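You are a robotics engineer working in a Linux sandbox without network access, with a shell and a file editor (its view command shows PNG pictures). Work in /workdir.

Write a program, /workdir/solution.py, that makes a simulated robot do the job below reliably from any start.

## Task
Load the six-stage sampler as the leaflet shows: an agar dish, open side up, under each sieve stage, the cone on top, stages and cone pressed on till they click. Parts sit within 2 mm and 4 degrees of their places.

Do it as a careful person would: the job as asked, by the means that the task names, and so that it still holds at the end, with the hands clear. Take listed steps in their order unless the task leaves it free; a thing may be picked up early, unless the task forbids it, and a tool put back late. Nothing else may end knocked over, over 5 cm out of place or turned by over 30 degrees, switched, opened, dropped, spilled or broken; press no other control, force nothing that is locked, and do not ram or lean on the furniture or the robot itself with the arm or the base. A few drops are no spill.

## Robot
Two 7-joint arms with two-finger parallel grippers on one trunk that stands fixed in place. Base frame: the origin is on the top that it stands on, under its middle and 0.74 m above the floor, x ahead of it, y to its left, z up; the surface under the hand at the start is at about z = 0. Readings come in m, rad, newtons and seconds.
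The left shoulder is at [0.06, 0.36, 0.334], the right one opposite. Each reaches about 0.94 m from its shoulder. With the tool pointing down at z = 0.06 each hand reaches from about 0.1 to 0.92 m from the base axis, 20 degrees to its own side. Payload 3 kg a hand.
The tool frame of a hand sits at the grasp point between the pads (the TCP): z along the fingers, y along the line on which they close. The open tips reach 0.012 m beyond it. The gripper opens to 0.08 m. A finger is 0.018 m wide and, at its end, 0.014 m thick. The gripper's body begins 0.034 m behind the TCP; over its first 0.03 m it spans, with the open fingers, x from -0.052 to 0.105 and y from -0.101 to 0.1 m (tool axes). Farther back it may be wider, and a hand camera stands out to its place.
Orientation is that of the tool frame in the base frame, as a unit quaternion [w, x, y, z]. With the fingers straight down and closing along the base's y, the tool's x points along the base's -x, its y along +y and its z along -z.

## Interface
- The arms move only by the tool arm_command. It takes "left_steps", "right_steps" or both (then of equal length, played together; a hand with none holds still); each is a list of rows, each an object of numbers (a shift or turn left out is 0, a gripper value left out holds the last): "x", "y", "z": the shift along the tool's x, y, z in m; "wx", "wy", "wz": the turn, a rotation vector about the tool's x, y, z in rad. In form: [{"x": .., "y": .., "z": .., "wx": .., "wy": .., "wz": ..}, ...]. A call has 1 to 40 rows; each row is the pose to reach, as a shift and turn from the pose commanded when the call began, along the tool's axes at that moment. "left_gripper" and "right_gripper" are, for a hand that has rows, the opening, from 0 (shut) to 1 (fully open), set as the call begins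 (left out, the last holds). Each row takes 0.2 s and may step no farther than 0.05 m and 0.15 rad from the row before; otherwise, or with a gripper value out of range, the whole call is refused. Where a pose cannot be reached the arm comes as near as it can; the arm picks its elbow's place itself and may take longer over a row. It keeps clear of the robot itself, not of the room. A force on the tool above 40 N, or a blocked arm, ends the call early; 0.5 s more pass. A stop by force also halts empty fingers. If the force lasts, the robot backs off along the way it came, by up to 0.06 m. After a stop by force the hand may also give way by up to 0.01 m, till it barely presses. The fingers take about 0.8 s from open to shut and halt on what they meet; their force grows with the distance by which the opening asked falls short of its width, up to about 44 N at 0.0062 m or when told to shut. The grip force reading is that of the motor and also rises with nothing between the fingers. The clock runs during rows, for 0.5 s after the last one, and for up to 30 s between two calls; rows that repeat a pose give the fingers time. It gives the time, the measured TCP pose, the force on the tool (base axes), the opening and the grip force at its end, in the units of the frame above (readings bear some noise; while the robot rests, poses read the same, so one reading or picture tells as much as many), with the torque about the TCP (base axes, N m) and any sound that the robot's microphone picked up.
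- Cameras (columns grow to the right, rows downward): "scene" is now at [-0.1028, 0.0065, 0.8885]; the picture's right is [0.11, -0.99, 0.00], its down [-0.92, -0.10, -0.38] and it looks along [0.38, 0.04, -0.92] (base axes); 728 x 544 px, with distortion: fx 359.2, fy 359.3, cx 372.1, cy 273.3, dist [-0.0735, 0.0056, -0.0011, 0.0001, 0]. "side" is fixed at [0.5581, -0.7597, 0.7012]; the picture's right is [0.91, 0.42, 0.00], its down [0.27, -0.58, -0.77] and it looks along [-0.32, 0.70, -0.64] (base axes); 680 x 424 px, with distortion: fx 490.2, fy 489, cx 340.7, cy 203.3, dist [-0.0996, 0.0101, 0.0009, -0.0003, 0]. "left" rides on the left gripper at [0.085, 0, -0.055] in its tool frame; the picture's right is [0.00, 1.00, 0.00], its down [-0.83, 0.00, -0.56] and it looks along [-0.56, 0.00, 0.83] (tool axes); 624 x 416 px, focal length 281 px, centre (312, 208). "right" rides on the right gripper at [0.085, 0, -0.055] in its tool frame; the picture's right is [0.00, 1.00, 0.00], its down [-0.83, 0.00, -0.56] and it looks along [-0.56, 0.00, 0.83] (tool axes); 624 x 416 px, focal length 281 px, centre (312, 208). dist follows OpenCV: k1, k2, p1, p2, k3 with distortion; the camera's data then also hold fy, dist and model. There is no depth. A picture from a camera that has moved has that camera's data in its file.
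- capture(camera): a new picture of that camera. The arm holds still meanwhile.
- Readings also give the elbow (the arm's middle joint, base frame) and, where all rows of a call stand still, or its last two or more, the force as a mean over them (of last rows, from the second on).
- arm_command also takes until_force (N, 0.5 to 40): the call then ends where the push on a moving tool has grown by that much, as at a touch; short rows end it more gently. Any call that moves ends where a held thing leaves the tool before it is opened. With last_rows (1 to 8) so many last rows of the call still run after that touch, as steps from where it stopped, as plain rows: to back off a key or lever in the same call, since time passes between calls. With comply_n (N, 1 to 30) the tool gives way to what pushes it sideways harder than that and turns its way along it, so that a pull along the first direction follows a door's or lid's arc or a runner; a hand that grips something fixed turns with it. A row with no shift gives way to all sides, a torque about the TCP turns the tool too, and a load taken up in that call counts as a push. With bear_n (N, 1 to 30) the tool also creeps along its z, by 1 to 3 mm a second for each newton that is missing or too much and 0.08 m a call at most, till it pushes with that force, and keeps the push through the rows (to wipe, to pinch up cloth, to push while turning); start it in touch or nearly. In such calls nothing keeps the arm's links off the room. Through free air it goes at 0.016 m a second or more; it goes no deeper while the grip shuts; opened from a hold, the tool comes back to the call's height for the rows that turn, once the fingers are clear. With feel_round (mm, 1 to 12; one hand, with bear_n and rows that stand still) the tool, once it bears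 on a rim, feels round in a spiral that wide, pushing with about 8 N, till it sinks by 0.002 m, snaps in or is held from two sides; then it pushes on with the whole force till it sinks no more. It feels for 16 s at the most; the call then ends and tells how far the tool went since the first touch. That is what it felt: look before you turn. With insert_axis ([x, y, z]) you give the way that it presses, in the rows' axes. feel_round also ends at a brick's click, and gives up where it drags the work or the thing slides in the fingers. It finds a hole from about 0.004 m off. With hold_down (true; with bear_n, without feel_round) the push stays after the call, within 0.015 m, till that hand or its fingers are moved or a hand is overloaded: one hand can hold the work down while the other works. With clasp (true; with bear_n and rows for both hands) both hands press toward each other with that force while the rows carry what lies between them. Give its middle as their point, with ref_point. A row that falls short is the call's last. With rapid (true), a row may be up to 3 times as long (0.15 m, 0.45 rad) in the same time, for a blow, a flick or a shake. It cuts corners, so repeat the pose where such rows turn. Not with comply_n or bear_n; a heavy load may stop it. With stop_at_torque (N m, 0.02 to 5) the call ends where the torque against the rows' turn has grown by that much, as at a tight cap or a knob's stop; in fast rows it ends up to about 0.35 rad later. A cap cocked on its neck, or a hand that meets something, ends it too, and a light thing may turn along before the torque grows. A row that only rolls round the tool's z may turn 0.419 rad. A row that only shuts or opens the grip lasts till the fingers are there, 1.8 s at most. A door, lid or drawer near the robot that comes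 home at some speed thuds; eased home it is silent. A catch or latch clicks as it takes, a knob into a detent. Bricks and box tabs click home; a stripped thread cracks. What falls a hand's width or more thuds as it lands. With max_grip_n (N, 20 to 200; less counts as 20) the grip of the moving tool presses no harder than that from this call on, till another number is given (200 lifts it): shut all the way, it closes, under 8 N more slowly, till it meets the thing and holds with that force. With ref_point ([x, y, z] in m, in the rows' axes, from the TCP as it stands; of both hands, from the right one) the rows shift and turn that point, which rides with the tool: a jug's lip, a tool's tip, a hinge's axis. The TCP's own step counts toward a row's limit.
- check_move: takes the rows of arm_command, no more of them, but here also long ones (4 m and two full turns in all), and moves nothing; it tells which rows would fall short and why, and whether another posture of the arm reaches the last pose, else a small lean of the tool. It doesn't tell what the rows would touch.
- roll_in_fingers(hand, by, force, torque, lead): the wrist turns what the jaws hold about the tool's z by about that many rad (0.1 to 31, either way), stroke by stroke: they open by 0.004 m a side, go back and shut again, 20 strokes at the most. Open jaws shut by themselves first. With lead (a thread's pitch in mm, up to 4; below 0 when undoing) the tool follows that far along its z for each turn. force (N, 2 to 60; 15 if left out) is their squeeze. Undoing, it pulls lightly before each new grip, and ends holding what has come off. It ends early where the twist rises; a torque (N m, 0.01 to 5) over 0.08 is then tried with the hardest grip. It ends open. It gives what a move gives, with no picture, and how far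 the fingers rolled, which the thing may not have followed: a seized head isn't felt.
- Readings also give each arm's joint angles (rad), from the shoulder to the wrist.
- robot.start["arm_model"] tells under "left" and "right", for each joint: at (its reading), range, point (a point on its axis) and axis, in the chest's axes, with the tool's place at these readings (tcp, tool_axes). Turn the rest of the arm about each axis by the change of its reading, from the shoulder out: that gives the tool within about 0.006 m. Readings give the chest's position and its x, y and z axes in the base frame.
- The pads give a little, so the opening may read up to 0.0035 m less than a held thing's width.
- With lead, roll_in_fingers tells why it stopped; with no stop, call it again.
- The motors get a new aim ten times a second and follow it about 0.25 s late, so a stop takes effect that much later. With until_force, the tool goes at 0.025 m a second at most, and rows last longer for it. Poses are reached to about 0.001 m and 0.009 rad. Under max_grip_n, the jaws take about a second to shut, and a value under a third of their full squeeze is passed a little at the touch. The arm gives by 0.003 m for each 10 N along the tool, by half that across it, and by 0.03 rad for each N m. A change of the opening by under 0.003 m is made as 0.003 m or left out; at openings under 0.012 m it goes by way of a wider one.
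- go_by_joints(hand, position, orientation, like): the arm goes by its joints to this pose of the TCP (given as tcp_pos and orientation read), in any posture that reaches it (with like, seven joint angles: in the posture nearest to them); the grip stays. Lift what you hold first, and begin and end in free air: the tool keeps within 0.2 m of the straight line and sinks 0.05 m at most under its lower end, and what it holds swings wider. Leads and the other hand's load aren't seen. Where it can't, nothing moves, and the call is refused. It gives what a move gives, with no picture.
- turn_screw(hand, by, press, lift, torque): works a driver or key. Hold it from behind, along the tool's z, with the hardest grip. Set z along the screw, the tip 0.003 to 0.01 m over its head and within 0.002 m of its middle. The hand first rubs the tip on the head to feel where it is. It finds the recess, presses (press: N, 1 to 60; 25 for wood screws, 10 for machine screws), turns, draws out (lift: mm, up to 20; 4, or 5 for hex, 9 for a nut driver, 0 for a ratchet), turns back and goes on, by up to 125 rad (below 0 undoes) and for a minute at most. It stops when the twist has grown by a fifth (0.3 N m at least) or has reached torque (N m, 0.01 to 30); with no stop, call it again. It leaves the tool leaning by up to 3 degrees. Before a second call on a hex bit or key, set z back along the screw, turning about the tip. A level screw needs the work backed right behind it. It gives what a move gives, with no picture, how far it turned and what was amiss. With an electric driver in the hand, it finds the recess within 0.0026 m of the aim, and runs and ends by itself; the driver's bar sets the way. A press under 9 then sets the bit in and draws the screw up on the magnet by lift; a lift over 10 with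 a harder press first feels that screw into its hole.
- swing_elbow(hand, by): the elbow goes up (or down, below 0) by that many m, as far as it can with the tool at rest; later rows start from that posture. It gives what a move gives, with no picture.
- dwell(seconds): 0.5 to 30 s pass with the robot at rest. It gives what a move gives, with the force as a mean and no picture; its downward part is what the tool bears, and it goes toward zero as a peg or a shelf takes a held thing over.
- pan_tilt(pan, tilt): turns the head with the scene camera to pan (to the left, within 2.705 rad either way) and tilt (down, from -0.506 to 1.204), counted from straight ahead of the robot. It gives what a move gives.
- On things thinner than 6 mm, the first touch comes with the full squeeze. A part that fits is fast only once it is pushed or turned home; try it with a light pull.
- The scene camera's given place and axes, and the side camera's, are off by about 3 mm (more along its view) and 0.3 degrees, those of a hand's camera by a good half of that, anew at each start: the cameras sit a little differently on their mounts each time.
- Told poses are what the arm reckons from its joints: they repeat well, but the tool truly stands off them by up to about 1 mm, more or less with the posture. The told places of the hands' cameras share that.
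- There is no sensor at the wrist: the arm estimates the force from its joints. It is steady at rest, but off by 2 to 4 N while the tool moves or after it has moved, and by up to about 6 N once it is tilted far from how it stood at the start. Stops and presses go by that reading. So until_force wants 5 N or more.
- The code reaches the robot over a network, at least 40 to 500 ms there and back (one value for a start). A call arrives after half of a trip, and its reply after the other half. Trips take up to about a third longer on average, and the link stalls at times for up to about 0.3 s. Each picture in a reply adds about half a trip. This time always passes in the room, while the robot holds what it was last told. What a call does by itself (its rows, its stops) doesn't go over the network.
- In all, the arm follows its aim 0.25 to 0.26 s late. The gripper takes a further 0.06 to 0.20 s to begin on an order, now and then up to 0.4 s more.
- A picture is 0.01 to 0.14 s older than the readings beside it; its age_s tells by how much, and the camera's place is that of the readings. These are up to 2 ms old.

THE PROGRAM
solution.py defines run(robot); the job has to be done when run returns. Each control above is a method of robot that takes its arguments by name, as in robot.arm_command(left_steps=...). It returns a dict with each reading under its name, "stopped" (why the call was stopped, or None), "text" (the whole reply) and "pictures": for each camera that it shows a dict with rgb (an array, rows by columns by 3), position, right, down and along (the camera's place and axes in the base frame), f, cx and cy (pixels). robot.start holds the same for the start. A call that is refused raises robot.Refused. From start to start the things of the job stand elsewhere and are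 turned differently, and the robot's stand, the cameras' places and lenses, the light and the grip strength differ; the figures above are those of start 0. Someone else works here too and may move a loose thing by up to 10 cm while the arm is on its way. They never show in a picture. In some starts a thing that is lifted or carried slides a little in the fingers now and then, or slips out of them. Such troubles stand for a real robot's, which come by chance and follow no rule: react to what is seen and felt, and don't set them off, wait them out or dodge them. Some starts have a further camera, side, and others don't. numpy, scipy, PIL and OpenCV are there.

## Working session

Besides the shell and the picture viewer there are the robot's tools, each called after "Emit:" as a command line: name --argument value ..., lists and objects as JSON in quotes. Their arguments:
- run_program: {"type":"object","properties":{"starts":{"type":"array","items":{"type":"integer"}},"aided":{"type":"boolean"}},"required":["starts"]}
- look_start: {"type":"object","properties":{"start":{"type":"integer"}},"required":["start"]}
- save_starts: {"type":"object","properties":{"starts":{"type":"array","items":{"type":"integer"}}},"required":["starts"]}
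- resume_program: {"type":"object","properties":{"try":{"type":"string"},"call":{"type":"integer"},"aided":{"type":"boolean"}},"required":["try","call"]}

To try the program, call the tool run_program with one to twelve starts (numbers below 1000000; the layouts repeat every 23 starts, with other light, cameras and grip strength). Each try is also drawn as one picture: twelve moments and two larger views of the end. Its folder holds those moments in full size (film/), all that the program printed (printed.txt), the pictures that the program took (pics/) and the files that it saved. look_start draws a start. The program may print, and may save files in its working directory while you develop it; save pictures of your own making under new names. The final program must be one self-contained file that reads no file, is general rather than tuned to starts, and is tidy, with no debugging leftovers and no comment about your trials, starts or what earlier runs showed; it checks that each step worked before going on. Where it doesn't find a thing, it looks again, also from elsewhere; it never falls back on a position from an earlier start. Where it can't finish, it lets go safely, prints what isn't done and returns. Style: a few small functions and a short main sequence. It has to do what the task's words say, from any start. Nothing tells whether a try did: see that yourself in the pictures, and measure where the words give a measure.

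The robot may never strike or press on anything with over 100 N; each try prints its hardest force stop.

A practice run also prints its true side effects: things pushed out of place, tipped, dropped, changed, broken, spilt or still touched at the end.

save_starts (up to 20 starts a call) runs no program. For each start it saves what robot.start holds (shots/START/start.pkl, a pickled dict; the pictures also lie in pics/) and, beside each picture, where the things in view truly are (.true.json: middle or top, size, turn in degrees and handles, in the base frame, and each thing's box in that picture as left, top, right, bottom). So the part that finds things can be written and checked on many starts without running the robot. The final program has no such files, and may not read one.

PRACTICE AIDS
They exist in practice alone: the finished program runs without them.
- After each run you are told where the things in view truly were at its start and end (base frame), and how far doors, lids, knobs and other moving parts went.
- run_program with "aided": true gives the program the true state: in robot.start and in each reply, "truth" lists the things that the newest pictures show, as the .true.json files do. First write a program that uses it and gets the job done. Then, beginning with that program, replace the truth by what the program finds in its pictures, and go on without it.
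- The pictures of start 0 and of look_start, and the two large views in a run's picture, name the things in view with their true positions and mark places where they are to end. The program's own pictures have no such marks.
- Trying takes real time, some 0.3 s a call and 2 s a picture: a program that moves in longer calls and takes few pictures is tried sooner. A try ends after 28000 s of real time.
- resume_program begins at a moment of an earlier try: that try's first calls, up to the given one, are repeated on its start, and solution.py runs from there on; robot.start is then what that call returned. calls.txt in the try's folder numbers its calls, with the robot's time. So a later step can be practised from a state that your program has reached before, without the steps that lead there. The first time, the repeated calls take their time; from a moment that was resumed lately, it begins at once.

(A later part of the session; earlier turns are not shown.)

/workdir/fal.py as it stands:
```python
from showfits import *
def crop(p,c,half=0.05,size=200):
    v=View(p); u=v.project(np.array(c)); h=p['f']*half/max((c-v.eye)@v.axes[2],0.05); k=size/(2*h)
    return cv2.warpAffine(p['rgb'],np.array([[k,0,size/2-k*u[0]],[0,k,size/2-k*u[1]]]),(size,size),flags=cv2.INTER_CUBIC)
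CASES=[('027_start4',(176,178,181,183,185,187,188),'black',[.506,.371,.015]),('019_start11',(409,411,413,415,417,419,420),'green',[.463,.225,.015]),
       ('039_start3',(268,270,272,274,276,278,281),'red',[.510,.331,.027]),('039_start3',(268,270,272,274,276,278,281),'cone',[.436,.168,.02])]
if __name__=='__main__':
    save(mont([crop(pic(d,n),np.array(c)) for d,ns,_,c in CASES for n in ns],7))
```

Emit:
run_program --starts '[150,151,152,153,154,155,156,157,158,159,160]'

```text
start 150: the program ran to its end; ended at 1121 s after 648 calls; force stops 0; side effects: none; picture: runs/066_start150/film.png
truly, at the start (base frame, m): small agar dish middle [0.495, -0.326, 0.007], turned -169.0 degrees; small agar dish middle [0.422, -0.043, 0.007], turned 136.0 degrees; small agar dish middle [0.246, -0.159, 0.007], turned -91.0 degrees; small agar dish middle [0.235, -0.097, 0.007], turned -84.0 degrees; small agar dish middle [0.517, -0.2, 0.007], turned -35.0 degrees; small agar dish middle [0.301, -0.464, 0.007], turned 171.0 degrees; sieve stage middle [0.269, 0.459, 0.015], turned -51.0 degrees; sieve stage middle [0.355, 0.161, 0.015], turned -31.0 degrees; sieve stage middle [0.404, 0.406, 0.015], turned 153.0 degrees; sieve stage middle [0.487, 0.292, 0.015], turned -8.0 degrees; sieve stage middle [0.183, 0.266, 0.015], turned -177.0 degrees; sieve stage middle [0.421, 0.045, 0.015], turned 115.0 degrees; inlet cone middle [0.44, 0.127, 0.026], turned -88.0 degrees; leaflet middle [0.672, 0.133, 0.133], turned -89.0 degrees; dish tray middle [0.367, -0.248, 0.005], turned -91.0 degrees
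truly, at the end (base frame, m): small agar dish middle [0.301, 0.007, 0.137], turned -46.0 degrees; small agar dish middle [0.302, 0.007, 0.065], turned -171.0 degrees; small agar dish middle [0.301, 0.007, 0.089], turned -144.0 degrees; small agar dish middle [0.301, 0.008, 0.041], turned -53.0 degrees; small agar dish middle [0.302, 0.007, 0.113], turned 83.0 degrees; small agar dish middle [0.301, 0.009, 0.161], turned -109.0 degrees; sieve stage middle [0.301, 0.008, 0.049], turned -125.0 degrees; sieve stage middle [0.301, 0.008, 0.073], turned 9.0 degrees; sieve stage middle [0.301, 0.008, 0.097], turned 98.0 degrees; sieve stage middle [0.301, 0.008, 0.121], turned -54.0 degrees; sieve stage middle [0.301, 0.008, 0.145], turned 138.0 degrees; sieve stage middle [0.301, 0.008, 0.17], turned -164.0 degrees; inlet cone middle [0.301, 0.008, 0.205], turned -112.0 degrees; dish tray middle [0.367, -0.248, 0.005], turned -91.0 degrees
Another try with the yellow part: the right arm did not arrive (out of reach).
Another try with the yellow part: the left arm did not arrive (stopped in row 5 (left hand): the held thing left the tool; the commanded pose is now the measured one).
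Another try with the yellow part: it is not where it was looked for.
The sampler is loaded.

start 151: the program ran to its end; ended at 805 s after 574 calls; force stops 0; side effects: none; picture: runs/066_start151/film.png
truly, at the start (base frame, m): small agar dish middle [0.149, 0.03, 0.007], turned -168.0 degrees; small agar dish middle [0.476, -0.139, 0.007], turned 141.0 degrees; small agar dish middle [0.339, -0.31, 0.007], turned -73.0 degrees; small agar dish middle [0.239, 0.031, 0.007], turned -154.0 degrees; small agar dish middle [0.325, -0.081, 0.011], turned 56.0 degrees; small agar dish middle [0.154, -0.17, 0.007], turned 70.0 degrees; sieve stage middle [0.481, 0.287, 0.015], turned -10.0 degrees; sieve stage middle [0.49, 0.468, 0.015], turned 161.0 degrees; sieve stage middle [0.201, 0.279, 0.015], turned -61.0 degrees; sieve stage middle [0.275, 0.362, 0.015], turned -167.0 degrees; sieve stage middle [0.222, 0.178, 0.015], turned -70.0 degrees; inlet cone middle [0.535, -0.07, 0.026], turned -13.0 degrees; leaflet middle [0.676, 0.37, 0.133], turned -91.0 degrees; dish tray middle [0.356, -0.079, 0.005], turned -97.0 degrees
truly, at the end (base frame, m): small agar dish middle [0.316, 0.182, 0.065], turned -134.0 degrees; small agar dish middle [0.317, 0.182, 0.113], turned -81.0 degrees; small agar dish middle [0.317, 0.182, 0.041], turned -170.0 degrees; small agar dish middle [0.316, 0.183, 0.089], turned 29.0 degrees; small agar dish middle [0.317, 0.182, 0.137], turned 104.0 degrees; sieve stage middle [0.316, 0.182, 0.049], turned -36.0 degrees; sieve stage middle [0.316, 0.182, 0.073], turned 112.0 degrees; sieve stage middle [0.316, 0.182, 0.097], turned -117.0 degrees; sieve stage middle [0.316, 0.182, 0.121], turned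 157.0 degrees; sieve stage middle [0.316, 0.182, 0.145], turned 140.0 degrees; sieve stage middle [0.316, 0.182, 0.169], turned -10.0 degrees; inlet cone middle [0.316, 0.182, 0.204], turned -74.0 degrees
Another try with the dish part: the fingers did not close on it.
The sampler is loaded.

start 152: the program ran to its end; ended at 983 s after 717 calls; force stops 0; side effects: none; picture: runs/066_start152/film.png
truly, at the start (base frame, m): small agar dish middle [0.329, -0.265, 0.007], turned 67.0 degrees; small agar dish middle [0.411, -0.283, 0.007], turned -37.0 degrees; small agar dish middle [0.149, 0.053, 0.007], turned 16.0 degrees; small agar dish middle [0.373, 0.085, 0.007], turned -36.0 degrees; small agar dish middle [0.488, -0.053, 0.007], turned -122.0 degrees; small agar dish middle [0.111, -0.198, 0.007], turned 131.0 degrees; sieve stage middle [0.417, 0.372, 0.015], turned 46.0 degrees; sieve stage middle [0.324, 0.405, 0.015], turned -146.0 degrees; sieve stage middle [0.406, 0.583, 0.015], turned 43.0 degrees; sieve stage middle [0.439, 0.456, 0.015], turned -178.0 degrees; sieve stage middle [0.172, 0.298, 0.015], turned 88.0 degrees; sieve stage middle [0.232, 0.573, 0.015], turned 77.0 degrees; inlet cone middle [0.463, 0.267, 0.026], turned -47.0 degrees; leaflet middle [0.634, 0.359, 0.133], turned -91.0 degrees
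truly, at the end (base frame, m): small agar dish middle [0.281, 0.165, 0.137], turned -121.0 degrees; small agar dish middle [0.281, 0.166, 0.162], turned -8.0 degrees; small agar dish middle [0.281, 0.166, 0.065], turned 5.0 degrees; small agar dish middle [0.28, 0.165, 0.041], turned 8.0 degrees; small agar dish middle [0.281, 0.165, 0.089], turned -41.0 degrees; small agar dish middle [0.281, 0.165, 0.113], turned 126.0 degrees; sieve stage middle [0.281, 0.165, 0.049], turned 54.0 degrees; sieve stage middle [0.281, 0.165, 0.073], turned 162.0 degrees; sieve stage middle [0.281, 0.165, 0.097], turned -31.0 degrees; sieve stage middle [0.281, 0.165, 0.121], turned 128.0 degrees; sieve stage middle [0.281, 0.165, 0.146], turned 77.0 degrees; sieve stage middle [0.281, 0.165, 0.17], turned -15.0 degrees; inlet cone middle [0.281, 0.165, 0.205], turned -76.0 degrees; leaflet middle [0.634, 0.359, 0.133], turned -91.0 degrees
Another try with the dish part: the right arm did not arrive (stopped in row 8 (right hand): the held thing left the tool; the commanded pose is now the measured one).
Another try with the dish part: it is not where it was looked for.
Another try with the dish part: the right arm did not arrive (stopped in row 11 (right hand): the held thing left the tool; the commanded pose is now the measured one).
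Another try with the dish part: it is not where it was looked for.
The sampler is loaded.

start 153: the program ran to its end; ended at 894 s after 602 calls; force stops 0; side effects: none; picture: runs/066_start153/film.png
truly, at the start (base frame, m): small agar dish middle [0.193, -0.19, 0.007], turned 162.0 degrees; small agar dish middle [0.502, -0.055, 0.007], turned -54.0 degrees; small agar dish middle [0.577, 0.005, 0.007], turned -172.0 degrees; small agar dish middle [0.4, -0.037, 0.011], turned -7.0 degrees; small agar dish middle [0.396, -0.323, 0.007], turned -158.0 degrees; small agar dish middle [0.486, -0.213, 0.007], turned -40.0 degrees; sieve stage middle [0.359, 0.36, 0.015], turned -16.0 degrees; sieve stage middle [0.19, 0.014, 0.015], turned 146.0 degrees; sieve stage middle [0.232, 0.323, 0.015], turned -146.0 degrees; sieve stage middle [0.32, 0.223, 0.015], turned -174.0 degrees; sieve stage middle [0.294, 0.447, 0.015], turned -123.0 degrees; sieve stage middle [0.35, 0.051, 0.015], turned 151.0 degrees; inlet cone middle [0.119, 0.135, 0.026], turned -31.0 degrees; leaflet middle [0.602, 0.277, 0.133], turned -85.0 degrees; dish tray middle [0.358, -0.146, 0.005], turned -86.0 degrees
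truly, at the end (base frame, m): small agar dish middle [0.269, 0.104, 0.089], turned -172.0 degrees; small agar dish middle [0.27, 0.103, 0.065], turned -40.0 degrees; small agar dish middle [0.269, 0.104, 0.113], turned -75.0 degrees; small agar dish middle [0.271, 0.103, 0.041], turned 70.0 degrees; small agar dish middle [0.27, 0.103, 0.161], turned -38.0 degrees; small agar dish middle [0.27, 0.103, 0.137], turned 84.0 degrees; sieve stage middle [0.27, 0.103, 0.049], turned -58.0 degrees; sieve stage middle [0.27, 0.103, 0.073], turned 148.0 degrees; sieve stage middle [0.27, 0.103, 0.097], turned -167.0 degrees; sieve stage middle [0.27, 0.103, 0.121], turned 112.0 degrees; sieve stage middle [0.27, 0.103, 0.145], turned 165.0 degrees; sieve stage middle [0.27, 0.103, 0.169], turned 102.0 degrees; inlet cone middle [0.27, 0.103, 0.205], turned 11.0 degrees
The sampler is loaded.

start 154: the program ran to its end; ended at 1090 s after 768 calls; force stops 0; side effects: none; picture: runs/066_start154/film.png
truly, at the start (base frame, m): small agar dish middle [0.136, -0.058, 0.007], turned 30.0 degrees; small agar dish middle [0.188, 0.148, 0.007], turned 10.0 degrees; small agar dish middle [0.347, 0.132, 0.007], turned -46.0 degrees; small agar dish middle [0.449, -0.141, 0.007], turned 107.0 degrees; small agar dish middle [0.569, 0.097, 0.007], turned 149.0 degrees; small agar dish middle [0.172, 0.06, 0.007], turned -16.0 degrees; sieve stage middle [0.443, 0.564, 0.015], turned 122.0 degrees; sieve stage middle [0.171, 0.259, 0.015], turned 70.0 degrees; sieve stage middle [0.343, 0.514, 0.015], turned 136.0 degrees; sieve stage middle [0.309, 0.332, 0.015], turned 26.0 degrees; sieve stage middle [0.456, 0.349, 0.015], turned -71.0 degrees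; inlet cone middle [0.439, 0.242, 0.026], turned -172.0 degrees; leaflet middle [0.641, 0.397, 0.133], turned -92.0 degrees; dish tray middle [0.333, -0.053, 0.005], turned -96.0 degrees
truly, at the end (base frame, m): small agar dish middle [0.292, 0.208, 0.137], turned 122.0 degrees; small agar dish middle [0.291, 0.208, 0.065], turned 3.0 degrees; small agar dish middle [0.291, 0.208, 0.041], turned -16.0 degrees; small agar dish middle [0.291, 0.208, 0.162], turned -113.0 degrees; small agar dish middle [0.291, 0.208, 0.113], turned 172.0 degrees; small agar dish middle [0.291, 0.207, 0.089], turned -24.0 degrees; sieve stage middle [0.291, 0.208, 0.049], turned -14.0 degrees; sieve stage middle [0.291, 0.208, 0.073], turned 135.0 degrees; sieve stage middle [0.291, 0.208, 0.097], turned 123.0 degrees; sieve stage middle [0.291, 0.208, 0.121], turned 5.0 degrees; sieve stage middle [0.291, 0.208, 0.146], turned -27.0 degrees; sieve stage middle [0.291, 0.208, 0.17], turned -137.0 degrees; inlet cone middle [0.291, 0.208, 0.205], turned 171.0 degrees; leaflet middle [0.641, 0.397, 0.133], turned -92.0 degrees
Another try with the black part: it is not where it was looked for.
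Another try with the purple part: the right arm did not arrive (out of reach).
Another try with the blue part: the left arm did not arrive (stopped in row 8 (left hand): the held thing left the tool; the commanded pose is now the measured one).
Another try with the blue part: it is not where it was looked for.
Another try with the dish part: the left arm did not arrive (stopped in row 11 (left hand): the held thing left the tool; the commanded pose is now the measured one).
Another try with the dish part: it is not where it was looked for.
Another try with the dish part: it keeps catching on the rim.
The sampler is loaded.

start 155: the program ran to its end; ended at 845 s after 656 calls; force stops 0; side effects: none; picture: runs/066_start155/film.png
truly, at the start (base frame, m): small agar dish middle [0.397, -0.149, 0.011], turned 176.0 degrees; small agar dish middle [0.202, -0.088, 0.007], turned -52.0 degrees; small agar dish middle [0.476, -0.12, 0.007], turned -73.0 degrees; small agar dish middle [0.409, 0.244, 0.007], turned -160.0 degrees; small agar dish middle [0.136, 0.052, 0.007], turned -121.0 degrees; small agar dish middle [0.291, -0.107, 0.011], turned 111.0 degrees; sieve stage middle [0.162, 0.588, 0.015], turned -82.0 degrees; sieve stage middle [0.382, 0.318, 0.015], turned -72.0 degrees; sieve stage middle [0.318, 0.599, 0.015], turned -76.0 degrees; sieve stage middle [0.3, 0.479, 0.015], turned -7.0 degrees; sieve stage middle [0.171, 0.281, 0.015], turned -4.0 degrees; sieve stage middle [0.333, 0.395, 0.015], turned -170.0 degrees; inlet cone middle [0.398, 0.123, 0.026], turned 114.0 degrees; leaflet middle [0.593, 0.369, 0.133], turned -90.0 degrees; dish tray middle [0.355, -0.072, 0.005], turned -88.0 degrees
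truly, at the end (base frame, m): small agar dish middle [0.255, 0.183, 0.137], turned -129.0 degrees; small agar dish middle [0.255, 0.181, 0.089], turned -35.0 degrees; small agar dish middle [0.255, 0.182, 0.161], turned 54.0 degrees; small agar dish middle [0.255, 0.183, 0.041], turned -90.0 degrees; small agar dish middle [0.255, 0.182, 0.065], turned -130.0 degrees; small agar dish middle [0.255, 0.183, 0.113], turned 90.0 degrees; sieve stage middle [0.255, 0.182, 0.049], turned 170.0 degrees; sieve stage middle [0.255, 0.182, 0.073], turned -107.0 degrees; sieve stage middle [0.255, 0.182, 0.097], turned -143.0 degrees; sieve stage middle [0.255, 0.182, 0.121], turned -110.0 degrees; sieve stage middle [0.255, 0.182, 0.145], turned -28.0 degrees; sieve stage middle [0.255, 0.182, 0.169], turned 141.0 degrees; inlet cone middle [0.255, 0.182, 0.204], turned 106.0 degrees; leaflet middle [0.593, 0.369, 0.133], turned -90.0 degrees
The sampler is loaded.

start 156: the program ran to its end; ended at 959 s after 579 calls; force stops 0; side effects: none; picture: runs/066_start156/film.png
truly, at the start (base frame, m): small agar dish middle [0.427, 0.097, 0.007], turned 161.0 degrees; small agar dish middle [0.247, -0.097, 0.011], turned 163.0 degrees; small agar dish middle [0.337, -0.438, 0.007], turned -86.0 degrees; small agar dish middle [0.6, -0.047, 0.007], turned -161.0 degrees; small agar dish middle [0.282, -0.257, 0.011], turned 46.0 degrees; small agar dish middle [0.446, -0.042, 0.007], turned -138.0 degrees; sieve stage middle [0.103, 0.207, 0.015], turned 64.0 degrees; sieve stage middle [0.258, 0.19, 0.015], turned 60.0 degrees; sieve stage middle [0.372, 0.44, 0.015], turned -137.0 degrees; sieve stage middle [0.328, 0.334, 0.015], turned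 46.0 degrees; sieve stage middle [0.158, 0.063, 0.015], turned -72.0 degrees; sieve stage middle [0.42, 0.304, 0.015], turned -99.0 degrees; inlet cone middle [0.363, 0.21, 0.026], turned -119.0 degrees; leaflet middle [0.634, 0.232, 0.133], turned -88.0 degrees; dish tray middle [0.312, -0.203, 0.005], turned -87.0 degrees
truly, at the end (base frame, m): small agar dish middle [0.281, 0.047, 0.041], turned -150.0 degrees; small agar dish middle [0.283, 0.048, 0.161], turned -142.0 degrees; small agar dish middle [0.282, 0.047, 0.137], turned -8.0 degrees; small agar dish middle [0.282, 0.048, 0.113], turned -156.0 degrees; small agar dish middle [0.282, 0.047, 0.065], turned -116.0 degrees; sieve stage middle [0.282, 0.047, 0.049], turned 100.0 degrees; sieve stage middle [0.282, 0.048, 0.073], turned 69.0 degrees; sieve stage middle [0.282, 0.048, 0.097], turned 154.0 degrees; sieve stage middle [0.282, 0.048, 0.121], turned 23.0 degrees; sieve stage middle [0.282, 0.048, 0.145], turned -10.0 degrees; sieve stage middle [0.282, 0.048, 0.169], turned -162.0 degrees; inlet cone middle [0.282, 0.048, 0.204], turned -147.0 degrees
The sampler is loaded.

start 157: the program ran to its end; ended at 1121 s after 715 calls; force stops 0; side effects: none; picture: runs/066_start157/film.png
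truly, at the start (base frame, m): small agar dish middle [0.285, -0.272, 0.011], turned -101.0 degrees; small agar dish middle [0.351, -0.19, 0.011], turned -65.0 degrees; small agar dish middle [0.329, -0.38, 0.011], turned 179.0 degrees; small agar dish middle [0.476, -0.189, 0.007], turned -152.0 degrees; small agar dish middle [0.455, 0.017, 0.007], turned 157.0 degrees; small agar dish middle [0.142, -0.156, 0.007], turned 173.0 degrees; sieve stage middle [0.425, 0.386, 0.015], turned -150.0 degrees; sieve stage middle [0.441, 0.155, 0.015], turned 130.0 degrees; sieve stage middle [0.333, 0.226, 0.015], turned 51.0 degrees; sieve stage middle [0.293, 0.096, 0.015], turned 105.0 degrees; sieve stage middle [0.145, 0.061, 0.015], turned -85.0 degrees; sieve stage middle [0.243, 0.289, 0.015], turned -47.0 degrees; inlet cone middle [0.086, 0.196, 0.026], turned -169.0 degrees; leaflet middle [0.602, 0.121, 0.133], turned -93.0 degrees; dish tray middle [0.315, -0.289, 0.005], turned -95.0 degrees
truly, at the end (base frame, m): small agar dish middle [0.255, -0.012, 0.113], turned -27.0 degrees; small agar dish middle [0.255, -0.013, 0.065], turned -97.0 degrees; small agar dish middle [0.256, -0.012, 0.161], turned -142.0 degrees; small agar dish middle [0.256, -0.012, 0.137], turned -109.0 degrees; small agar dish middle [0.254, -0.012, 0.089], turned 110.0 degrees; small agar dish middle [0.255, -0.012, 0.041], turned -142.0 degrees; sieve stage middle [0.255, -0.012, 0.049], turned -24.0 degrees; sieve stage middle [0.255, -0.012, 0.073], turned 95.0 degrees; sieve stage middle [0.255, -0.012, 0.097], turned 6.0 degrees; sieve stage middle [0.255, -0.012, 0.121], turned 60.0 degrees; sieve stage middle [0.255, -0.012, 0.145], turned -124.0 degrees; sieve stage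 middle [0.255, -0.012, 0.17], turned -88.0 degrees; inlet cone middle [0.255, -0.012, 0.205], turned -150.0 degrees; dish tray middle [0.315, -0.289, 0.005], turned -95.0 degrees
Another try with the black part: it slipped out as it was lifted.
The sampler is loaded.

start 158: the program ran to its end; ended at 1166 s after 847 calls; force stops 0; side effects: none; picture: runs/066_start158/film.png
truly, at the start (base frame, m): small agar dish middle [0.165, 0.161, 0.007], turned -157.0 degrees; small agar dish middle [0.322, 0.007, 0.011], turned 6.0 degrees; small agar dish middle [0.477, -0.05, 0.007], turned 115.0 degrees; small agar dish middle [0.155, 0.03, 0.007], turned 124.0 degrees; small agar dish middle [0.309, -0.155, 0.011], turned -114.0 degrees; small agar dish middle [0.241, 0.126, 0.007], turned -64.0 degrees; sieve stage middle [0.405, 0.435, 0.015], turned 77.0 degrees; sieve stage middle [0.364, 0.537, 0.015], turned 57.0 degrees; sieve stage middle [0.501, 0.523, 0.015], turned 85.0 degrees; sieve stage middle [0.196, 0.66, 0.015], turned 147.0 degrees; sieve stage middle [0.202, 0.506, 0.015], turned -117.0 degrees; sieve stage middle [0.39, 0.139, 0.015], turned 37.0 degrees; inlet cone middle [0.352, 0.309, 0.026], turned -27.0 degrees; leaflet middle [0.654, 0.304, 0.133], turned -94.0 degrees; dish tray middle [0.333, -0.052, 0.005], turned -95.0 degrees
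truly, at the end (base frame, m): small agar dish middle [0.284, 0.208, 0.065], turned -168.0 degrees; small agar dish middle [0.284, 0.207, 0.089], turned 69.0 degrees; small agar dish middle [0.284, 0.207, 0.113], turned 125.0 degrees; small agar dish middle [0.283, 0.207, 0.161], turned -136.0 degrees; small agar dish middle [0.283, 0.208, 0.041], turned -117.0 degrees; sieve stage middle [0.284, 0.208, 0.049], turned -13.0 degrees; sieve stage middle [0.284, 0.208, 0.073], turned -8.0 degrees; sieve stage middle [0.284, 0.208, 0.097], turned 179.0 degrees; sieve stage middle [0.284, 0.208, 0.121], turned 48.0 degrees; sieve stage middle [0.284, 0.208, 0.145], turned 163.0 degrees; sieve stage middle [0.284, 0.208, 0.169], turned 96.0 degrees; inlet cone middle [0.284, 0.208, 0.205], turned -86.0 degrees
Another try with the black part: the left arm did not arrive (stopped in row 5 (left hand): the held thing left the tool; the commanded pose is now the measured one).
Another try with the black part: it is not where it was looked for.
Another try with the blue part: the left arm did not arrive (stopped in row 7 (left hand): the held thing left the tool; the commanded pose is now the measured one).
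Another try with the blue part: it is not where it was looked for.
The sampler is loaded.

start 159: the program ran to its end; ended at 788 s after 590 calls; force stops 0; side effects: none; picture: runs/066_start159/film.png
truly, at the start (base frame, m): small agar dish middle [0.43, -0.005, 0.011], turned 161.0 degrees; small agar dish middle [0.127, -0.188, 0.007], turned -64.0 degrees; small agar dish middle [0.411, -0.105, 0.011], turned 9.0 degrees; small agar dish middle [0.504, 0.03, 0.007], turned -16.0 degrees; small agar dish middle [0.107, 0.015, 0.007], turned 63.0 degrees; small agar dish middle [0.463, -0.216, 0.011], turned -35.0 degrees; sieve stage middle [0.354, 0.284, 0.015], turned 162.0 degrees; sieve stage middle [0.452, 0.191, 0.015], turned -135.0 degrees; sieve stage middle [0.33, 0.448, 0.015], turned 3.0 degrees; sieve stage middle [0.256, 0.399, 0.015], turned -156.0 degrees; sieve stage middle [0.252, 0.6, 0.015], turned -132.0 degrees; sieve stage middle [0.262, 0.263, 0.015], turned -126.0 degrees; inlet cone middle [0.454, 0.302, 0.026], turned 73.0 degrees; leaflet middle [0.629, 0.331, 0.133], turned -80.0 degrees; dish tray middle [0.388, -0.119, 0.005], turned -84.0 degrees
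truly, at the end (base frame, m): small agar dish middle [0.294, 0.129, 0.041], turned -121.0 degrees; small agar dish middle [0.294, 0.128, 0.137], turned -25.0 degrees; small agar dish middle [0.293, 0.128, 0.113], turned -24.0 degrees; small agar dish middle [0.293, 0.128, 0.089], turned 15.0 degrees; small agar dish middle [0.293, 0.128, 0.065], turned 130.0 degrees; small agar dish middle [0.293, 0.128, 0.161], turned 27.0 degrees; sieve stage middle [0.293, 0.128, 0.049], turned 161.0 degrees; sieve stage middle [0.293, 0.128, 0.073], turned -114.0 degrees; sieve stage middle [0.293, 0.128, 0.097], turned -60.0 degrees; sieve stage middle [0.293, 0.128, 0.121], turned 147.0 degrees; sieve stage middle [0.293, 0.128, 0.145], turned 132.0 degrees; sieve stage middle [0.293, 0.128, 0.17], turned -134.0 degrees; inlet cone middle [0.293, 0.128, 0.205], turned 36.0 degrees; leaflet middle [0.629, 0.331, 0.133], turned -80.0 degrees
The sampler is loaded.

start 160: the program ran to its end; ended at 770 s after 621 calls; force stops 0; side effects: none; picture: runs/066_start160/film.png
truly, at the start (base frame, m): small agar dish middle [0.311, -0.048, 0.007], turned 123.0 degrees; small agar dish middle [0.25, -0.433, 0.007], turned 133.0 degrees; small agar dish middle [0.503, -0.081, 0.007], turned 89.0 degrees; small agar dish middle [0.377, 0.078, 0.007], turned -172.0 degrees; small agar dish middle [0.06, -0.084, 0.007], turned 117.0 degrees; small agar dish middle [0.312, -0.159, 0.011], turned -81.0 degrees; sieve stage middle [0.283, 0.115, 0.015], turned 19.0 degrees; sieve stage middle [0.215, 0.376, 0.015], turned 82.0 degrees; sieve stage middle [0.327, 0.203, 0.015], turned -172.0 degrees; sieve stage middle [0.37, 0.299, 0.015], turned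 -119.0 degrees; sieve stage middle [0.089, 0.119, 0.015], turned -160.0 degrees; sieve stage middle [0.22, 0.288, 0.015], turned -34.0 degrees; inlet cone middle [0.06, 0.224, 0.026], turned 30.0 degrees; leaflet middle [0.544, 0.188, 0.133], turned -84.0 degrees
truly, at the end (base frame, m): small agar dish middle [0.186, 0.022, 0.041], turned 173.0 degrees; small agar dish middle [0.186, 0.021, 0.161], turned -135.0 degrees; small agar dish middle [0.186, 0.021, 0.137], turned -146.0 degrees; small agar dish middle [0.186, 0.022, 0.089], turned -147.0 degrees; small agar dish middle [0.187, 0.021, 0.065], turned 102.0 degrees; small agar dish middle [0.186, 0.022, 0.113], turned -14.0 degrees; sieve stage middle [0.186, 0.022, 0.049], turned 0.0 degrees; sieve stage middle [0.186, 0.022, 0.073], turned -28.0 degrees; sieve stage middle [0.186, 0.021, 0.097], turned 157.0 degrees; sieve stage middle [0.186, 0.021, 0.121], turned -177.0 degrees; sieve stage middle [0.186, 0.021, 0.145], turned -146.0 degrees; sieve stage middle [0.186, 0.021, 0.169], turned -99.0 degrees; inlet cone middle [0.186, 0.021, 0.204], turned 42.0 degrees
The sampler is loaded.
```

```bash
cd /workdir && cmp sol.py solution.py && cmp sol_v12.py solution.py && wc -l solution.py && cat cones.py && ls runs | tail -30
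```

```text
1084 solution.py
from fal import *
import json
def plist(d): return sorted((int(f.split('/')[-1].split('_')[0]),f.split('_')[-1][:-5],json.load(open(f))) for f in glob.glob(f'runs/{d}/pics/*.json') if '/000_' not in f)
def tcp(p):
    R=np.array([p['right'],p['down'],p['along']]); T=R.T@np.array([[0,1,0],[-.83,0,-.56],[-.56,0,.83]]); return np.array(p['position'])-T@[.085,0,-.055]
if __name__=='__main__':
    D=[]
    for d in sorted(x[5:] for x in glob.glob('runs/05[23]_*')+glob.glob('runs/04[49]_*')+glob.glob('runs/050_*')):
        if d[-2:] in ('90','91','64','46','61','50','80'): continue
        L=plist(d); i=max(k for k,x in enumerate(L[:-3 if d<'052' else None]) if x[1]=='scene')
        close=L[i+1]; t=tcp(close[2]); f=centre(View(pic(d,close[0])),CONE.edges,t*[1,1,0],0.014)
        D.append((d,[x[0] for x in L[i-2:i+1]],close[0],f))
    pickle.dump(D,open('cones.pkl','wb')); print(len(D))
    print([(n,c,tcp(p)*1000) for n,c,p in plist('053_start90') if 690<n<810 and c!='scene' and p['position'][2]<0.4])
062_start146
062_start147
062_start148
062_start149
062_start212
063_start140
064_start140
065_start161
065_start162
065_start163
065_start164
065_start165
065_start167
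065_start168
065_start169
065_start170
065_start171
065_start172
065_start235
066_start150
066_start151
066_start152
066_start153
066_start154
066_start155
066_start156
066_start157
066_start158
066_start159
066_start160
```

```bash
cd /workdir && sed -n 1,420p solution.py
```

```text
"""Load the six-stage air sampler: an agar dish and a sieve stage in turn, then the inlet cone.

A pose of a hand is [x, y, z, yaw, lean]. At lean 0 the fingers point straight down; with more, the wrist
tips toward the yaw's direction and the camera rises. The fingers always close along a level line.
A part's place is its foot, the middle of its underside.
"""
from collections import Counter, namedtuple
from contextlib import suppress
from copy import copy
from itertools import groupby, islice, product

import cv2
import numpy as np
from scipy.spatial import KDTree
from scipy.spatial.transform import Rotation

UP = np.array([0.0, 0.0, 1.0])
STAGES = ("black", "purple", "blue", "green", "yellow", "red")  # numbers 6 to 1 of the leaflet
ORDER = [name for colour in STAGES for name in ("dish", colour)] + ["cone"]
BASE_SEAT, PITCH, TRAY_FLOOR = 0.034, 0.024, 0.004
HOVER = 0.06
PRESS = 32  # N
MOVES = 40  # at most for one part, counting those that free it or right it after a fall

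# grip: width between the fingers.
# Heights over the foot: tip, the fingers' lowest; waist, where they grip; face, where they press.
# tilts: at which it can lie when it has fallen. profile: the outside as (radius, height).
# edges: circles as (radius, height, the side on which a camera sees them).
Shape = namedtuple("Shape", "radius height grip tip waist face tilts profile edges")
NEAR, FAR, ALL = 1, -1, 0
AGAR_EDGE, DISH_RIM = (0.0177, 0.007, FAR), (0.0199, 0.014, FAR)
DISH = Shape(0.02, 0.014, 0.04, 0.0068, 0.007, None, (1.5, np.pi), [(0.019, 0), (0.0195, 0.007), (0.02, 0.014)],
             [(0.0191, 0, NEAR), AGAR_EDGE, (0.018, 0.014, NEAR), DISH_RIM])
STAGE = Shape(0.0275, 0.03, 0.055, 0.005, 0.012, PITCH, (np.pi / 2, np.pi),
              [(0.0275, 0), (0.0275, 0.024), (0.023, 0.024), (0.023, 0.03)],
              [(0.0266, 0, NEAR), (0.0272, 0.0235, FAR), (0.0205, 0.024, FAR),
               (0.0206, 0.03, NEAR), (0.023, 0.03, FAR)])
CONE = Shape(0.0275, 0.052, 0.025, 0.034, 0.01, 0.052, (1.93,),
             [(0.0275, 0), (0.0275, 0.012), (0.0125, 0.032), (0.0125, 0.052)],
             [(0.0101, 0.052, ALL), (0.0125, 0.052, ALL), (0.0125, 0.032, NEAR),
              (0.0275, 0.012, NEAR), (0.027, 0, NEAR)])
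SHAPES = {"dish": DISH, "cone": CONE, **dict.fromkeys(STAGES, STAGE)}
BASE_HOLE = [(0.0048, 0, ALL)]

# How a part looks from above: rings as (colour, height, inner radius, outer radius).
RINGS = {"dish": [("agar", 0.008, 0, 0.016), ("ground", 0.008, 0.024, 0.028)],
         "cone": [("dark", 0.05, 0, 0.006), ("gleam", 0.05, 0.007, 0.013), ("light", 0.05, 0.013, 0.018),
                  ("steel", 0.016, 0.012, 0.024), ("ground", 0.016, 0.036, 0.044)],
         **{colour: [("pale", 0.026, 0, 0.015), (colour, 0.026, 0.022, 0.027)] for colour in STAGES}}

# A fallen part shows as a patch of its colour, which its shape has to fill so well.
COLOURS = {"dish": "agar", "cone": "steel", **{colour: colour for colour in STAGES}}
PATCHES = {name: [(colour, 0.02, 0, 0.012), ("ground", 0.02, 0.042, 0.05)] for name, colour in COLOURS.items()}
PATCHES["cone"] += [("gleam", 0.02, 0, 0.014), ("gleam", 0.02, 0.014, 0.022)]
FILLED = {**dict.fromkeys(COLOURS, 0.42), "cone": 0.36}

CELL = 0.002
GRID = np.mgrid[-0.1:0.86:CELL, -0.66:0.8:CELL, 0:1][..., 0].transpose(1, 2, 0)

SIDE = {"left": 1, "right": -1}
SHOULDER = {hand: np.array([0.06, 0.36 * side, 0.334]) for hand, side in SIDE.items()}
LOOKOUTS = {"left": np.array([[0.39, 0.46, 0.44, 0, 0.6], [0.55, 0.34, 0.42, 0, 0.6], [0.25, 0.6, 0.42, 1.2, 0.5]]),
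            "right": np.array([[0.4, -0.28, 0.44, 0, 0.6], [0.58, -0.12, 0.42, 0, 0.6], [0.3, -0.06, 0.42, 1.2, 0.6]])}
MARGINS = (0.005, 0.002, -0.002, -0.007)  # kept at a part; below 0, the hand may brush its neighbours
LEEWAY = 0.004  # kept on a planned way, which may turn out tighter by twice that
LEANS = (-0.3, -0.15, 0, 0.15, 0.3, 0.45, 0.6, 0.72, 0.82, 0.92)

Hold = namedtuple("Hold", "lean ahead height")  # the hand's lean, and its place as seen from the held part's foot
Plan = namedtuple("Plan", "arm part take target yaw hold")  # yaw and hold are those at the target


class Part(namedtuple("Part", "name foot tilt facing", defaults=(0, 0))):
    """A loose part. If fallen, it is tilted toward the way it faces, and is gripped where it is widest."""

    @property
    def shape(self):
        shape = SHAPES[self.name]
        return shape._replace(grip=2 * shape.radius) if self.tilt else shape

    def resembles(self, other, within):
        return (self.name, self.tilt) == (other.name, other.tilt) and np.linalg.norm(self.foot - other.foot) < within


class Setback(Exception):
    """A step did not work out."""


class Lost(Setback):
    """A part got away from the fingers."""


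def unit(v):
    return v / (np.linalg.norm(v, axis=-1, keepdims=True) + 1e-12)


def heading(angle):
    return np.stack([np.cos(angle), np.sin(angle), 0 * angle], -1)


def stand(shape, tilt):
    """How high the waist of a tilted part is over its lowest point."""
    return max(radius * abs(np.sin(tilt)) + (shape.waist - height) * np.cos(tilt) for radius, height in shape.profile)


def skin(shape, tilt, facing=0.0):
    """Points on the outside of a fallen part, from the spot under its waist; of a dish, only on the agar."""
    profile = shape.profile[:2] if shape == DISH else shape.profile
    rings = [radius * CIRCLE[::3] + (height - shape.waist) * UP for radius, height in profile]
    return Rotation.from_euler("ZY", [facing, tilt]).apply(np.vstack(rings)) + stand(shape, tilt) * UP


CIRCLE = heading(np.linspace(0, 2 * np.pi, 60, endpoint=False))
SWAY = 0.0013 * np.sin(np.linspace(0, np.pi, 40))[:, None] ** 0.5 * heading(np.arange(40) / 2)  # a spiral out and back


# ---------------------------------------------------------------- pictures

def balanced(rgb):
    """The picture without the camera's colour cast, judged by the bench top: the bluest of the large surfaces."""
    pixels = rgb[::3, ::3].reshape(-1, 3)
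    blueness, tint = (np.log(pixels) @ [[-1, -0.62], [0, 1], [1, -0.38]]).T
    bluish = (blueness > 0.08) & (blueness < 0.9) & (abs(tint) < 0.1) & (pixels[:, 1] > 30)
    if not bluish.any():
        return rgb / 255
    bench = bluish & (blueness > np.percentile(blueness[bluish], 90) - 0.25)
    return np.float32(rgb * [0.44, 0.52, 0.68] / np.median(pixels[bench], 0))


def colour_masks(rgb, centimetre):
    """Sort the pixels by colour; a centimetre spans about so many of them."""
    h, s, v = cv2.split(cv2.cvtColor(cv2.GaussianBlur(balanced(rgb), (0, 0), 0.6), cv2.COLOR_RGB2HSV))

    def hue(middle, width, saturation):
        return (abs((h - middle + 180) % 360 - 180) < width) & (s > saturation)

    masks = dict(bench=hue(220, 18, 0.22) & (s < 0.55) & (v > 0.25), grey=s < 0.25, pale=(s < 0.3) & (v > 0.45),
                 dark=np.clip((0.42 - v) / 0.16, 0, 1), light=v > 0.33,
                 black=(v < 0.38) & (s * v < 0.13), purple=hue(268, 25, 0.3), blue=hue(222, 18, 0.5),
                 green=hue(140, 35, 0.3), yellow=hue(48, 22, 0.3), red=hue(356, 18, 0.35))
    masks["agar"] = np.maximum(hue(50, 25, 0.14), 0.8 * (masks["grey"] & (v > 0.85)))  # white where it mirrors a lamp
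    masks["ground"] = np.maximum(masks["bench"], 0.85 * (masks["grey"] & (v > 0.22) & (v < 0.65)))
    spread = cv2.morphologyEx(np.log(v), cv2.MORPH_GRADIENT, np.ones((centimetre | 1,) * 2))
    masks["steel"] = np.clip((0.33 - s) / 0.06, 0, 1)  # it mirrors some of the bench's blue
    masks["gleam"] = np.clip(spread / 0.2 - 1, 0, 1)  # bright next to dark, unlike the tray's even grey
    return {name: np.float32(mask) for name, mask in masks.items()}


def peaks(score, least):
    """The peaks of a plan, highest first, as (score, place)."""
    found = (score == cv2.dilate(score, np.ones((15, 15)))) & (score > least)
    return sorted(zip(score[found], GRID[found]), key=lambda peak: -peak[0])


class View:
    """A picture and its camera, the latter moved by shift."""

    def __init__(self, picture, shift=0.0):
        self.picture = picture
        self.eye = np.array(picture["position"]) + shift
        self.axes = np.array([picture["right"], picture["down"], picture["along"]])
        rgb = np.float32(picture["rgb"]) + 1
        self.tones = np.sqrt(cv2.GaussianBlur(rgb, (0, 0), 0.8))
        self.masks = colour_masks(rgb, round(0.01 * picture["f"] / self.eye[2]))
        self.planes = {}

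    def project(self, points):
        lens, local = self.picture, (points - self.eye) @ self.axes.T
        x, y = np.moveaxis(local[..., :2] / np.maximum(local[..., 2:], 0.01), -1, 0)
        if "dist" in lens:
            k1, k2, p1, p2, k3 = lens["dist"]
            r = np.minimum(x * x + y * y, 3)
            gain = 1 + r * (k1 + r * (k2 + r * k3)) + 2 * p1 * y + 2 * p2 * x
            x, y = x * gain + p2 * r, y * gain + p1 * r
        return np.float32(np.stack([lens["cx"] + lens["f"] * x, lens["cy"] + lens.get("fy", lens["f"]) * y], -1))

    def plan(self, colour, height):
        """Where on the level plane at that height the picture has that colour."""
        if height not in self.planes:
            self.planes[height] = self.project(GRID + height * UP)
        return cv2.remap(self.masks[colour], self.planes[height], None, cv2.INTER_LINEAR)

    def share(self, colour, height, inner, outer):
        """For each place on the bench, how much of a ring round it has that colour."""
        radius = np.hypot(*np.mgrid[-25:26, -25:26]) * CELL
        ring = np.float32((radius >= inner) & (radius <= outer))
        return cv2.filter2D(self.plan(colour, height), -1, ring / ring.sum(), borderType=cv2.BORDER_CONSTANT)

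    def likeness(self, rings, level=0.0):
        """For each place, how much it looks like a thing with those rings standing at that height."""
        shares = [self.share(colour, level + height, *radii) for colour, height, *radii in rings
                  if colour != "ground" or level < BASE_SEAT]
        return cv2.GaussianBlur(np.prod(shares, 0), (0, 0), 1.0)

    def spots(self, name, level=0.0):
        """Places that look like that part standing upright, each with its score."""
        return peaks(self.likeness(RINGS[name], level), 0.44 if name == "cone" else 0.52)

    def shows(self, part):
        """Whether the part stands upright near its place."""
        return any(np.linalg.norm((spot - part.foot)[:2]) < 0.014 for _, spot in self.spots(part.name, part.foot[2]))

    def cover(self, colour, points):
        """For each set of points, how much of it has that colour."""
        return cv2.remap(self.masks[colour], self.project(points), None, cv2.INTER_LINEAR).mean(-1)

    def contrast(self, pixels, across):
        sides = [cv2.remap(self.tones, pixels + step, None, cv2.INTER_LINEAR, borderMode=cv2.BORDER_REPLICATE)
                 for step in (across, -across)]
        return np.sqrt(np.linalg.norm(sides[0] - sides[1], axis=-1)).mean(-1)


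def outline(view, edges, foot):
    """Points on the edges in sight, from the foot, and the way across each edge in the picture."""
    facing = CIRCLE @ (view.eye - foot)
    points = np.vstack([radius * CIRCLE[side * (facing - radius) >= 0] + height * UP for radius, height, side in edges])
    along = view.project(foot + points + 0.02 * np.cross(UP, points)) - view.project(foot + points)
    return points, np.float32(unit(along[:, ::-1] * [1, -1]))


def sharpness(view, edge, foot):
    points, across = outline(view, [edge], foot)
    return view.contrast(view.project(foot + points[None]), across)[0]


def search(score, count):
    """So many numbers between about -1 and 1 that score highest, and their score."""
    random = np.random.default_rng(0)
    tries = random.uniform(-1, 1, (3000, count)) * random.random((3000, 1)) ** 0.5
    for spread in 0.05 * 0.75 ** np.arange(12):
        best = tries[np.argsort(-score(tries))[:20]]
        a, b, c = best[random.integers(20, size=(3, 200))]
        tries = np.vstack([best, a + (b - c) * random.choice([0, 0.5], (200, 1)) + random.normal(0, spread, a.shape)])
    return best[0], score(best[:1])[0]


def fit(view, edges, foot, freedom):
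    """Move the edges onto those in the picture; each row of freedom is a largest [shift, turn] to try.

    Gives the foot's place, the turn and the contrast there.
    """
    points, across = outline(view, edges, foot)

    def score(tries):
        moves = tries @ freedom
        turned = points @ Rotation.from_rotvec(-moves[:, 3:]).as_matrix()
        return view.contrast(view.project(foot + moves[:, None, :3] + turned), across)

    best, contrast = search(score, len(freedom))
    return foot + best @ freedom[:, :3], best @ freedom[:, 3:], contrast


def centre(view, edges, foot, within):
    """The exact place of an upright thing whose height is known."""
    return fit(view, edges, foot, within * np.eye(6)[:2])[0]


def lying(views, guess, swing=5.0):
    """Shift a fallen part and swing it round till it best fills its patch in the clearest views, as (score, part)."""
    points, colour = skin(guess.shape, guess.tilt, guess.facing), COLOURS[guess.name]
    inner, outer = points + np.multiply.outer([-0.002, 0.006], unit(points - points.mean(0)))

    def score(tries):
        places = guess.foot + 0.03 * (tries * [1, 1, 0])[:, None]
        turns = Rotation.from_rotvec(-swing * tries * UP).as_matrix()
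        fills = [view.cover(colour, places + inner @ turns) - 0.8 * view.cover(colour, places + outer @ turns)
                 for view in views]
        return np.sort(fills, 0)[-4:].mean(0)

    best, fill = search(score, 3)
    return fill, guess._replace(foot=guess.foot + 0.03 * best * [1, 1, 0], facing=guess.facing + swing * best[2])


# ---------------------------------------------------------------- the bench

def block(x0, x1, y0, y1, top):
    """Points that fill a box standing on the bench."""
    sides = [np.linspace(a, b, int((b - a) / 0.009) + 2) for a, b in ((x0, x1), (y0, y1))]
    return np.stack(np.meshgrid(*sides, np.arange(top, 0, -0.02)), -1).reshape(-1, 3)


def column(foot, radius, height):
    return np.vstack([foot + radius * CIRCLE[::2] + z * UP for z in np.arange(height, 0, -0.015)])


def solid(part):
    if part.tilt:
        return part.foot + skin(part.shape, part.tilt, part.facing)
    return column(part.foot, part.shape.radius, part.shape.height)


def sampler_model():
    """Base plate and hose, round the sampler's axis."""
    hose = np.array([[0.03, 0, 0.027], [0.06, 0, 0.027], [0.1, -0.009, 0.022],
                     [0.14, -0.022, 0.017], [0.175, -0.04, 0.014], [0.2, -0.063, 0.014],
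                     [0.24, -0.132, 0.014], [0.275, -0.211, 0.02], [0.293, -0.29, 0.038]])
    line = np.linspace(hose[:-1], hose[1:], 10, endpoint=False).reshape(-1, 3)
    return [block(-0.05, 0.05, -0.05, 0.05, 0.012),
            *(block(x - 0.005, x + 0.005, y - 0.005, y + 0.005, top) for x, y, top in line)]


SAMPLER = sampler_model()
PUMP = [block(0.236, 0.356, -0.458, -0.292, 0.086)]
TRAY = [block(-0.095, 0.095, -0.135, 0.135, TRAY_FLOOR), *(block(x, x, -0.135, 0.135, 0.009) for x in (-0.095, 0.095)),
        *(block(-0.095, 0.095, y, y, 0.009) for y in (-0.135, 0.135))]
LEAFLET = [block(0, 0.193, -0.21, 0.21, 0.008) @ np.array([[1, 0, 1.38], [0, 1, 0], [0, 0, 1]])]
BODY = [block(-0.11, 0.076, -0.028, 0.028, 0.012) + 0.1 * UP, column(0 * UP, 0.047, 0.09),
        column(0.1 * UP, 0.022, 0.7) @ np.array([[1, 0, 0], [0, 1, 0], [-0.17, 0, 1]]) + [0.015, 0, 0],
        *(column(shoulder * [1, 1, 0], *size)
          for shoulder in SHOULDER.values() for size in ((0.085, 0.13), (0.072, 0.2)))]


def cells(points):
    """Points on the bench as OpenCV's pixels of a plan."""
    return np.int32(np.round((points - GRID[0, 0]) / CELL))[:, [1, 0]]


def footprint(pieces, shape=GRID.shape[:2]):
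    plan = np.zeros(shape, np.float32)
    for piece in pieces:
        cv2.fillConvexPoly(plan, cv2.convexHull(cells(piece)), 1)
    return plan


def match(bare, model, taken=(), attached=()):
    """Lay a model where its outline fits the bare bench best, away from taken pieces; gives its origin and pieces."""
    free = cv2.erode(1 - footprint(taken), np.ones((75, 75)))
    reach, band = int(np.linalg.norm(np.vstack(model), axis=1).max() / CELL) + 5, np.ones((7, 7))
    results = []
    for angle in np.radians(np.arange(-35, 36)):
        turn = Rotation.from_rotvec(angle * UP)
        stamp = footprint([turn.apply(piece) + GRID[reach, reach] for piece in model], (2 * reach + 1,) * 2)
        rim = cv2.dilate(stamp, band) + 0.8 * cv2.erode(stamp, band) - 2 * stamp
        score = free * cv2.filter2D(bare, -1, rim, borderType=cv2.BORDER_CONSTANT)
        results.append((score.max(), GRID.reshape(-1, 3)[score.argmax()], turn))
    _, origin, turn = max(results, key=lambda result: result[0])
    return origin, [origin + turn.apply(piece) for piece in (*attached, *model)]


class Bench:
    """What stands where, as the views show it when so many parts are loaded."""

    def __init__(self, views, loaded=0, sampler=None, misses=()):
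        plans = [view.plan("bench", 0.006) for view in views]
        self.bare = np.max(plans, 0)
        bare = np.float32(np.average(plans, 0, [view.eye[2] ** -2 for view in views]))
        self.sampler = sampler or match(bare, SAMPLER, attached=PUMP)
        self.axis, self.loaded, self.misses, self.margin = self.sampler[0], loaded, misses, MARGINS[0]
        leaflet = match(bare, LEAFLET)[1]
        tray = match(bare, TRAY, taken=[*leaflet, *BODY])[1]
        self.fixtures = np.vstack([*BODY, *self.sampler[1], *tray, *leaflet])
        self.tray = footprint(tray)
        top = cv2.morphologyEx(np.maximum(self.bare, self.tray), cv2.MORPH_CLOSE, np.ones((45, 45)))
        self.top = cv2.erode(top * (1 - footprint([*leaflet, *self.sampler[1][:2]])), np.ones((7, 7))) > 0.5
        self.top &= (np.linalg.norm(GRID, axis=-1) > 0.07) & (GRID[..., 0] < self.axis[0] + 0.42)
        self.parts = self.find_upright(views, ORDER[loaded:])
        for name in (Counter(ORDER[loaded:]) - Counter(part.name for part in self.parts)):
            self.parts += self.find_fallen(views, name)

    @property
    def seat_height(self):
        return BASE_SEAT + PITCH * (self.loaded // 2)

    @property
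    def tower(self):
        return column(self.axis, STAGE.radius, self.seat_height + DISH.height)

    def plausible(self, view, foot):
        """On the bench, not seen through in any view, and not in line with the tower."""
        j, i = cells(foot[None])[0]
        sight = foot + np.linspace(0, self.tower[0, 2] / view.eye[2], 20)[:, None] * (view.eye - foot)
        return (self.top[i, j] and cv2.getRectSubPix(self.bare, (13, 13), (int(j), int(i))).mean() < 0.95
                and np.linalg.norm((sight - self.axis)[:, :2], axis=1).min() > 0.03)

    def missed(self, part, within=0.03):
        """How often a hand has come in vain for such a part near that place."""
        return sum(part.resembles(miss, within) for miss in self.misses)

    def find_upright(self, views, wanted):
        """The wanted parts, each at the mean of its sightings; after a miss, such sightings count for less."""
        def doubt(name, foot):
            return 0.13 * min(3, self.missed(Part(name, foot), np.inf)) + 0.32 * self.missed(Part(name, foot))

        seen = [(score - 0.2 * np.linalg.norm(foot - view.eye) - doubt(name, foot), Part(name, foot), view.eye)
                for name in sorted(set(wanted)) for view in views for score, foot in view.spots(name)
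                if self.plausible(view, foot)]
        parts = []
        for score, best, _ in sorted(seen, key=lambda sighting: -sighting[0]):
            apart = all(np.linalg.norm(best.foot - part.foot) > 0.036 for part in parts)
            if score > 0 and best.name in wanted and apart:
                feet, eyes = np.stack([(part.foot, eye) for _, part, eye in seen if part.resembles(best, 0.022)], 1)
                foot = np.average(feet, 0, np.linalg.norm(feet - eyes, axis=1) ** -4)
                parts.append(Part(best.name, self.ground(foot)))
                wanted.remove(best.name)
        return parts

    def find_fallen(self, views, name):
        """The part on its side or upside down, if a patch of its colour has that shape."""
        others = [solid(part) for part in self.parts if part.shape.radius >= SHAPES[name].radius]
        known = cv2.dilate(footprint([self.tower, *BODY, *others]), np.ones((11, 11)))
        score = np.sort([view.likeness(PATCHES[name]) for view in views], 0)[-3:].mean(0) * self.top * (1 - known)
        fits = [lying(views, Part(name, self.ground(foot), tilt))
                for _, foot in peaks(score, 0.3)[:4] for tilt in SHAPES[name].tilts]
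        fits.sort(key=lambda result: -result[0])
        return [part for fill, part in fits if fill - 0.08 * self.missed(part) > FILLED[name]][:1]

    def ground(self, place):
        j, i = cells(place[None])[0]
        return place + TRAY_FLOOR * self.tray[i, j] * UP

    def at_turn_of(self, part):
        """The bench with nothing loose but that part, and the tower a little higher than when the part is due."""
        later = copy(self)
        later.parts, later.loaded = [part], len(ORDER) + 1 - ORDER[::-1].index(part.name)
        return later

    def free_places(self, near, away_from):
        """Roomy places on the bare bench in easy reach, the nearest first."""
        free = cv2.erode(np.uint8(self.top & (self.bare > 0.5) & (GRID[..., 0] > 0.1)), np.ones((41, 41))) > 0
        places = GRID[::20, ::20][free[::20, ::20]]
        reach = np.minimum(distance("left", places), distance("right", places))
```

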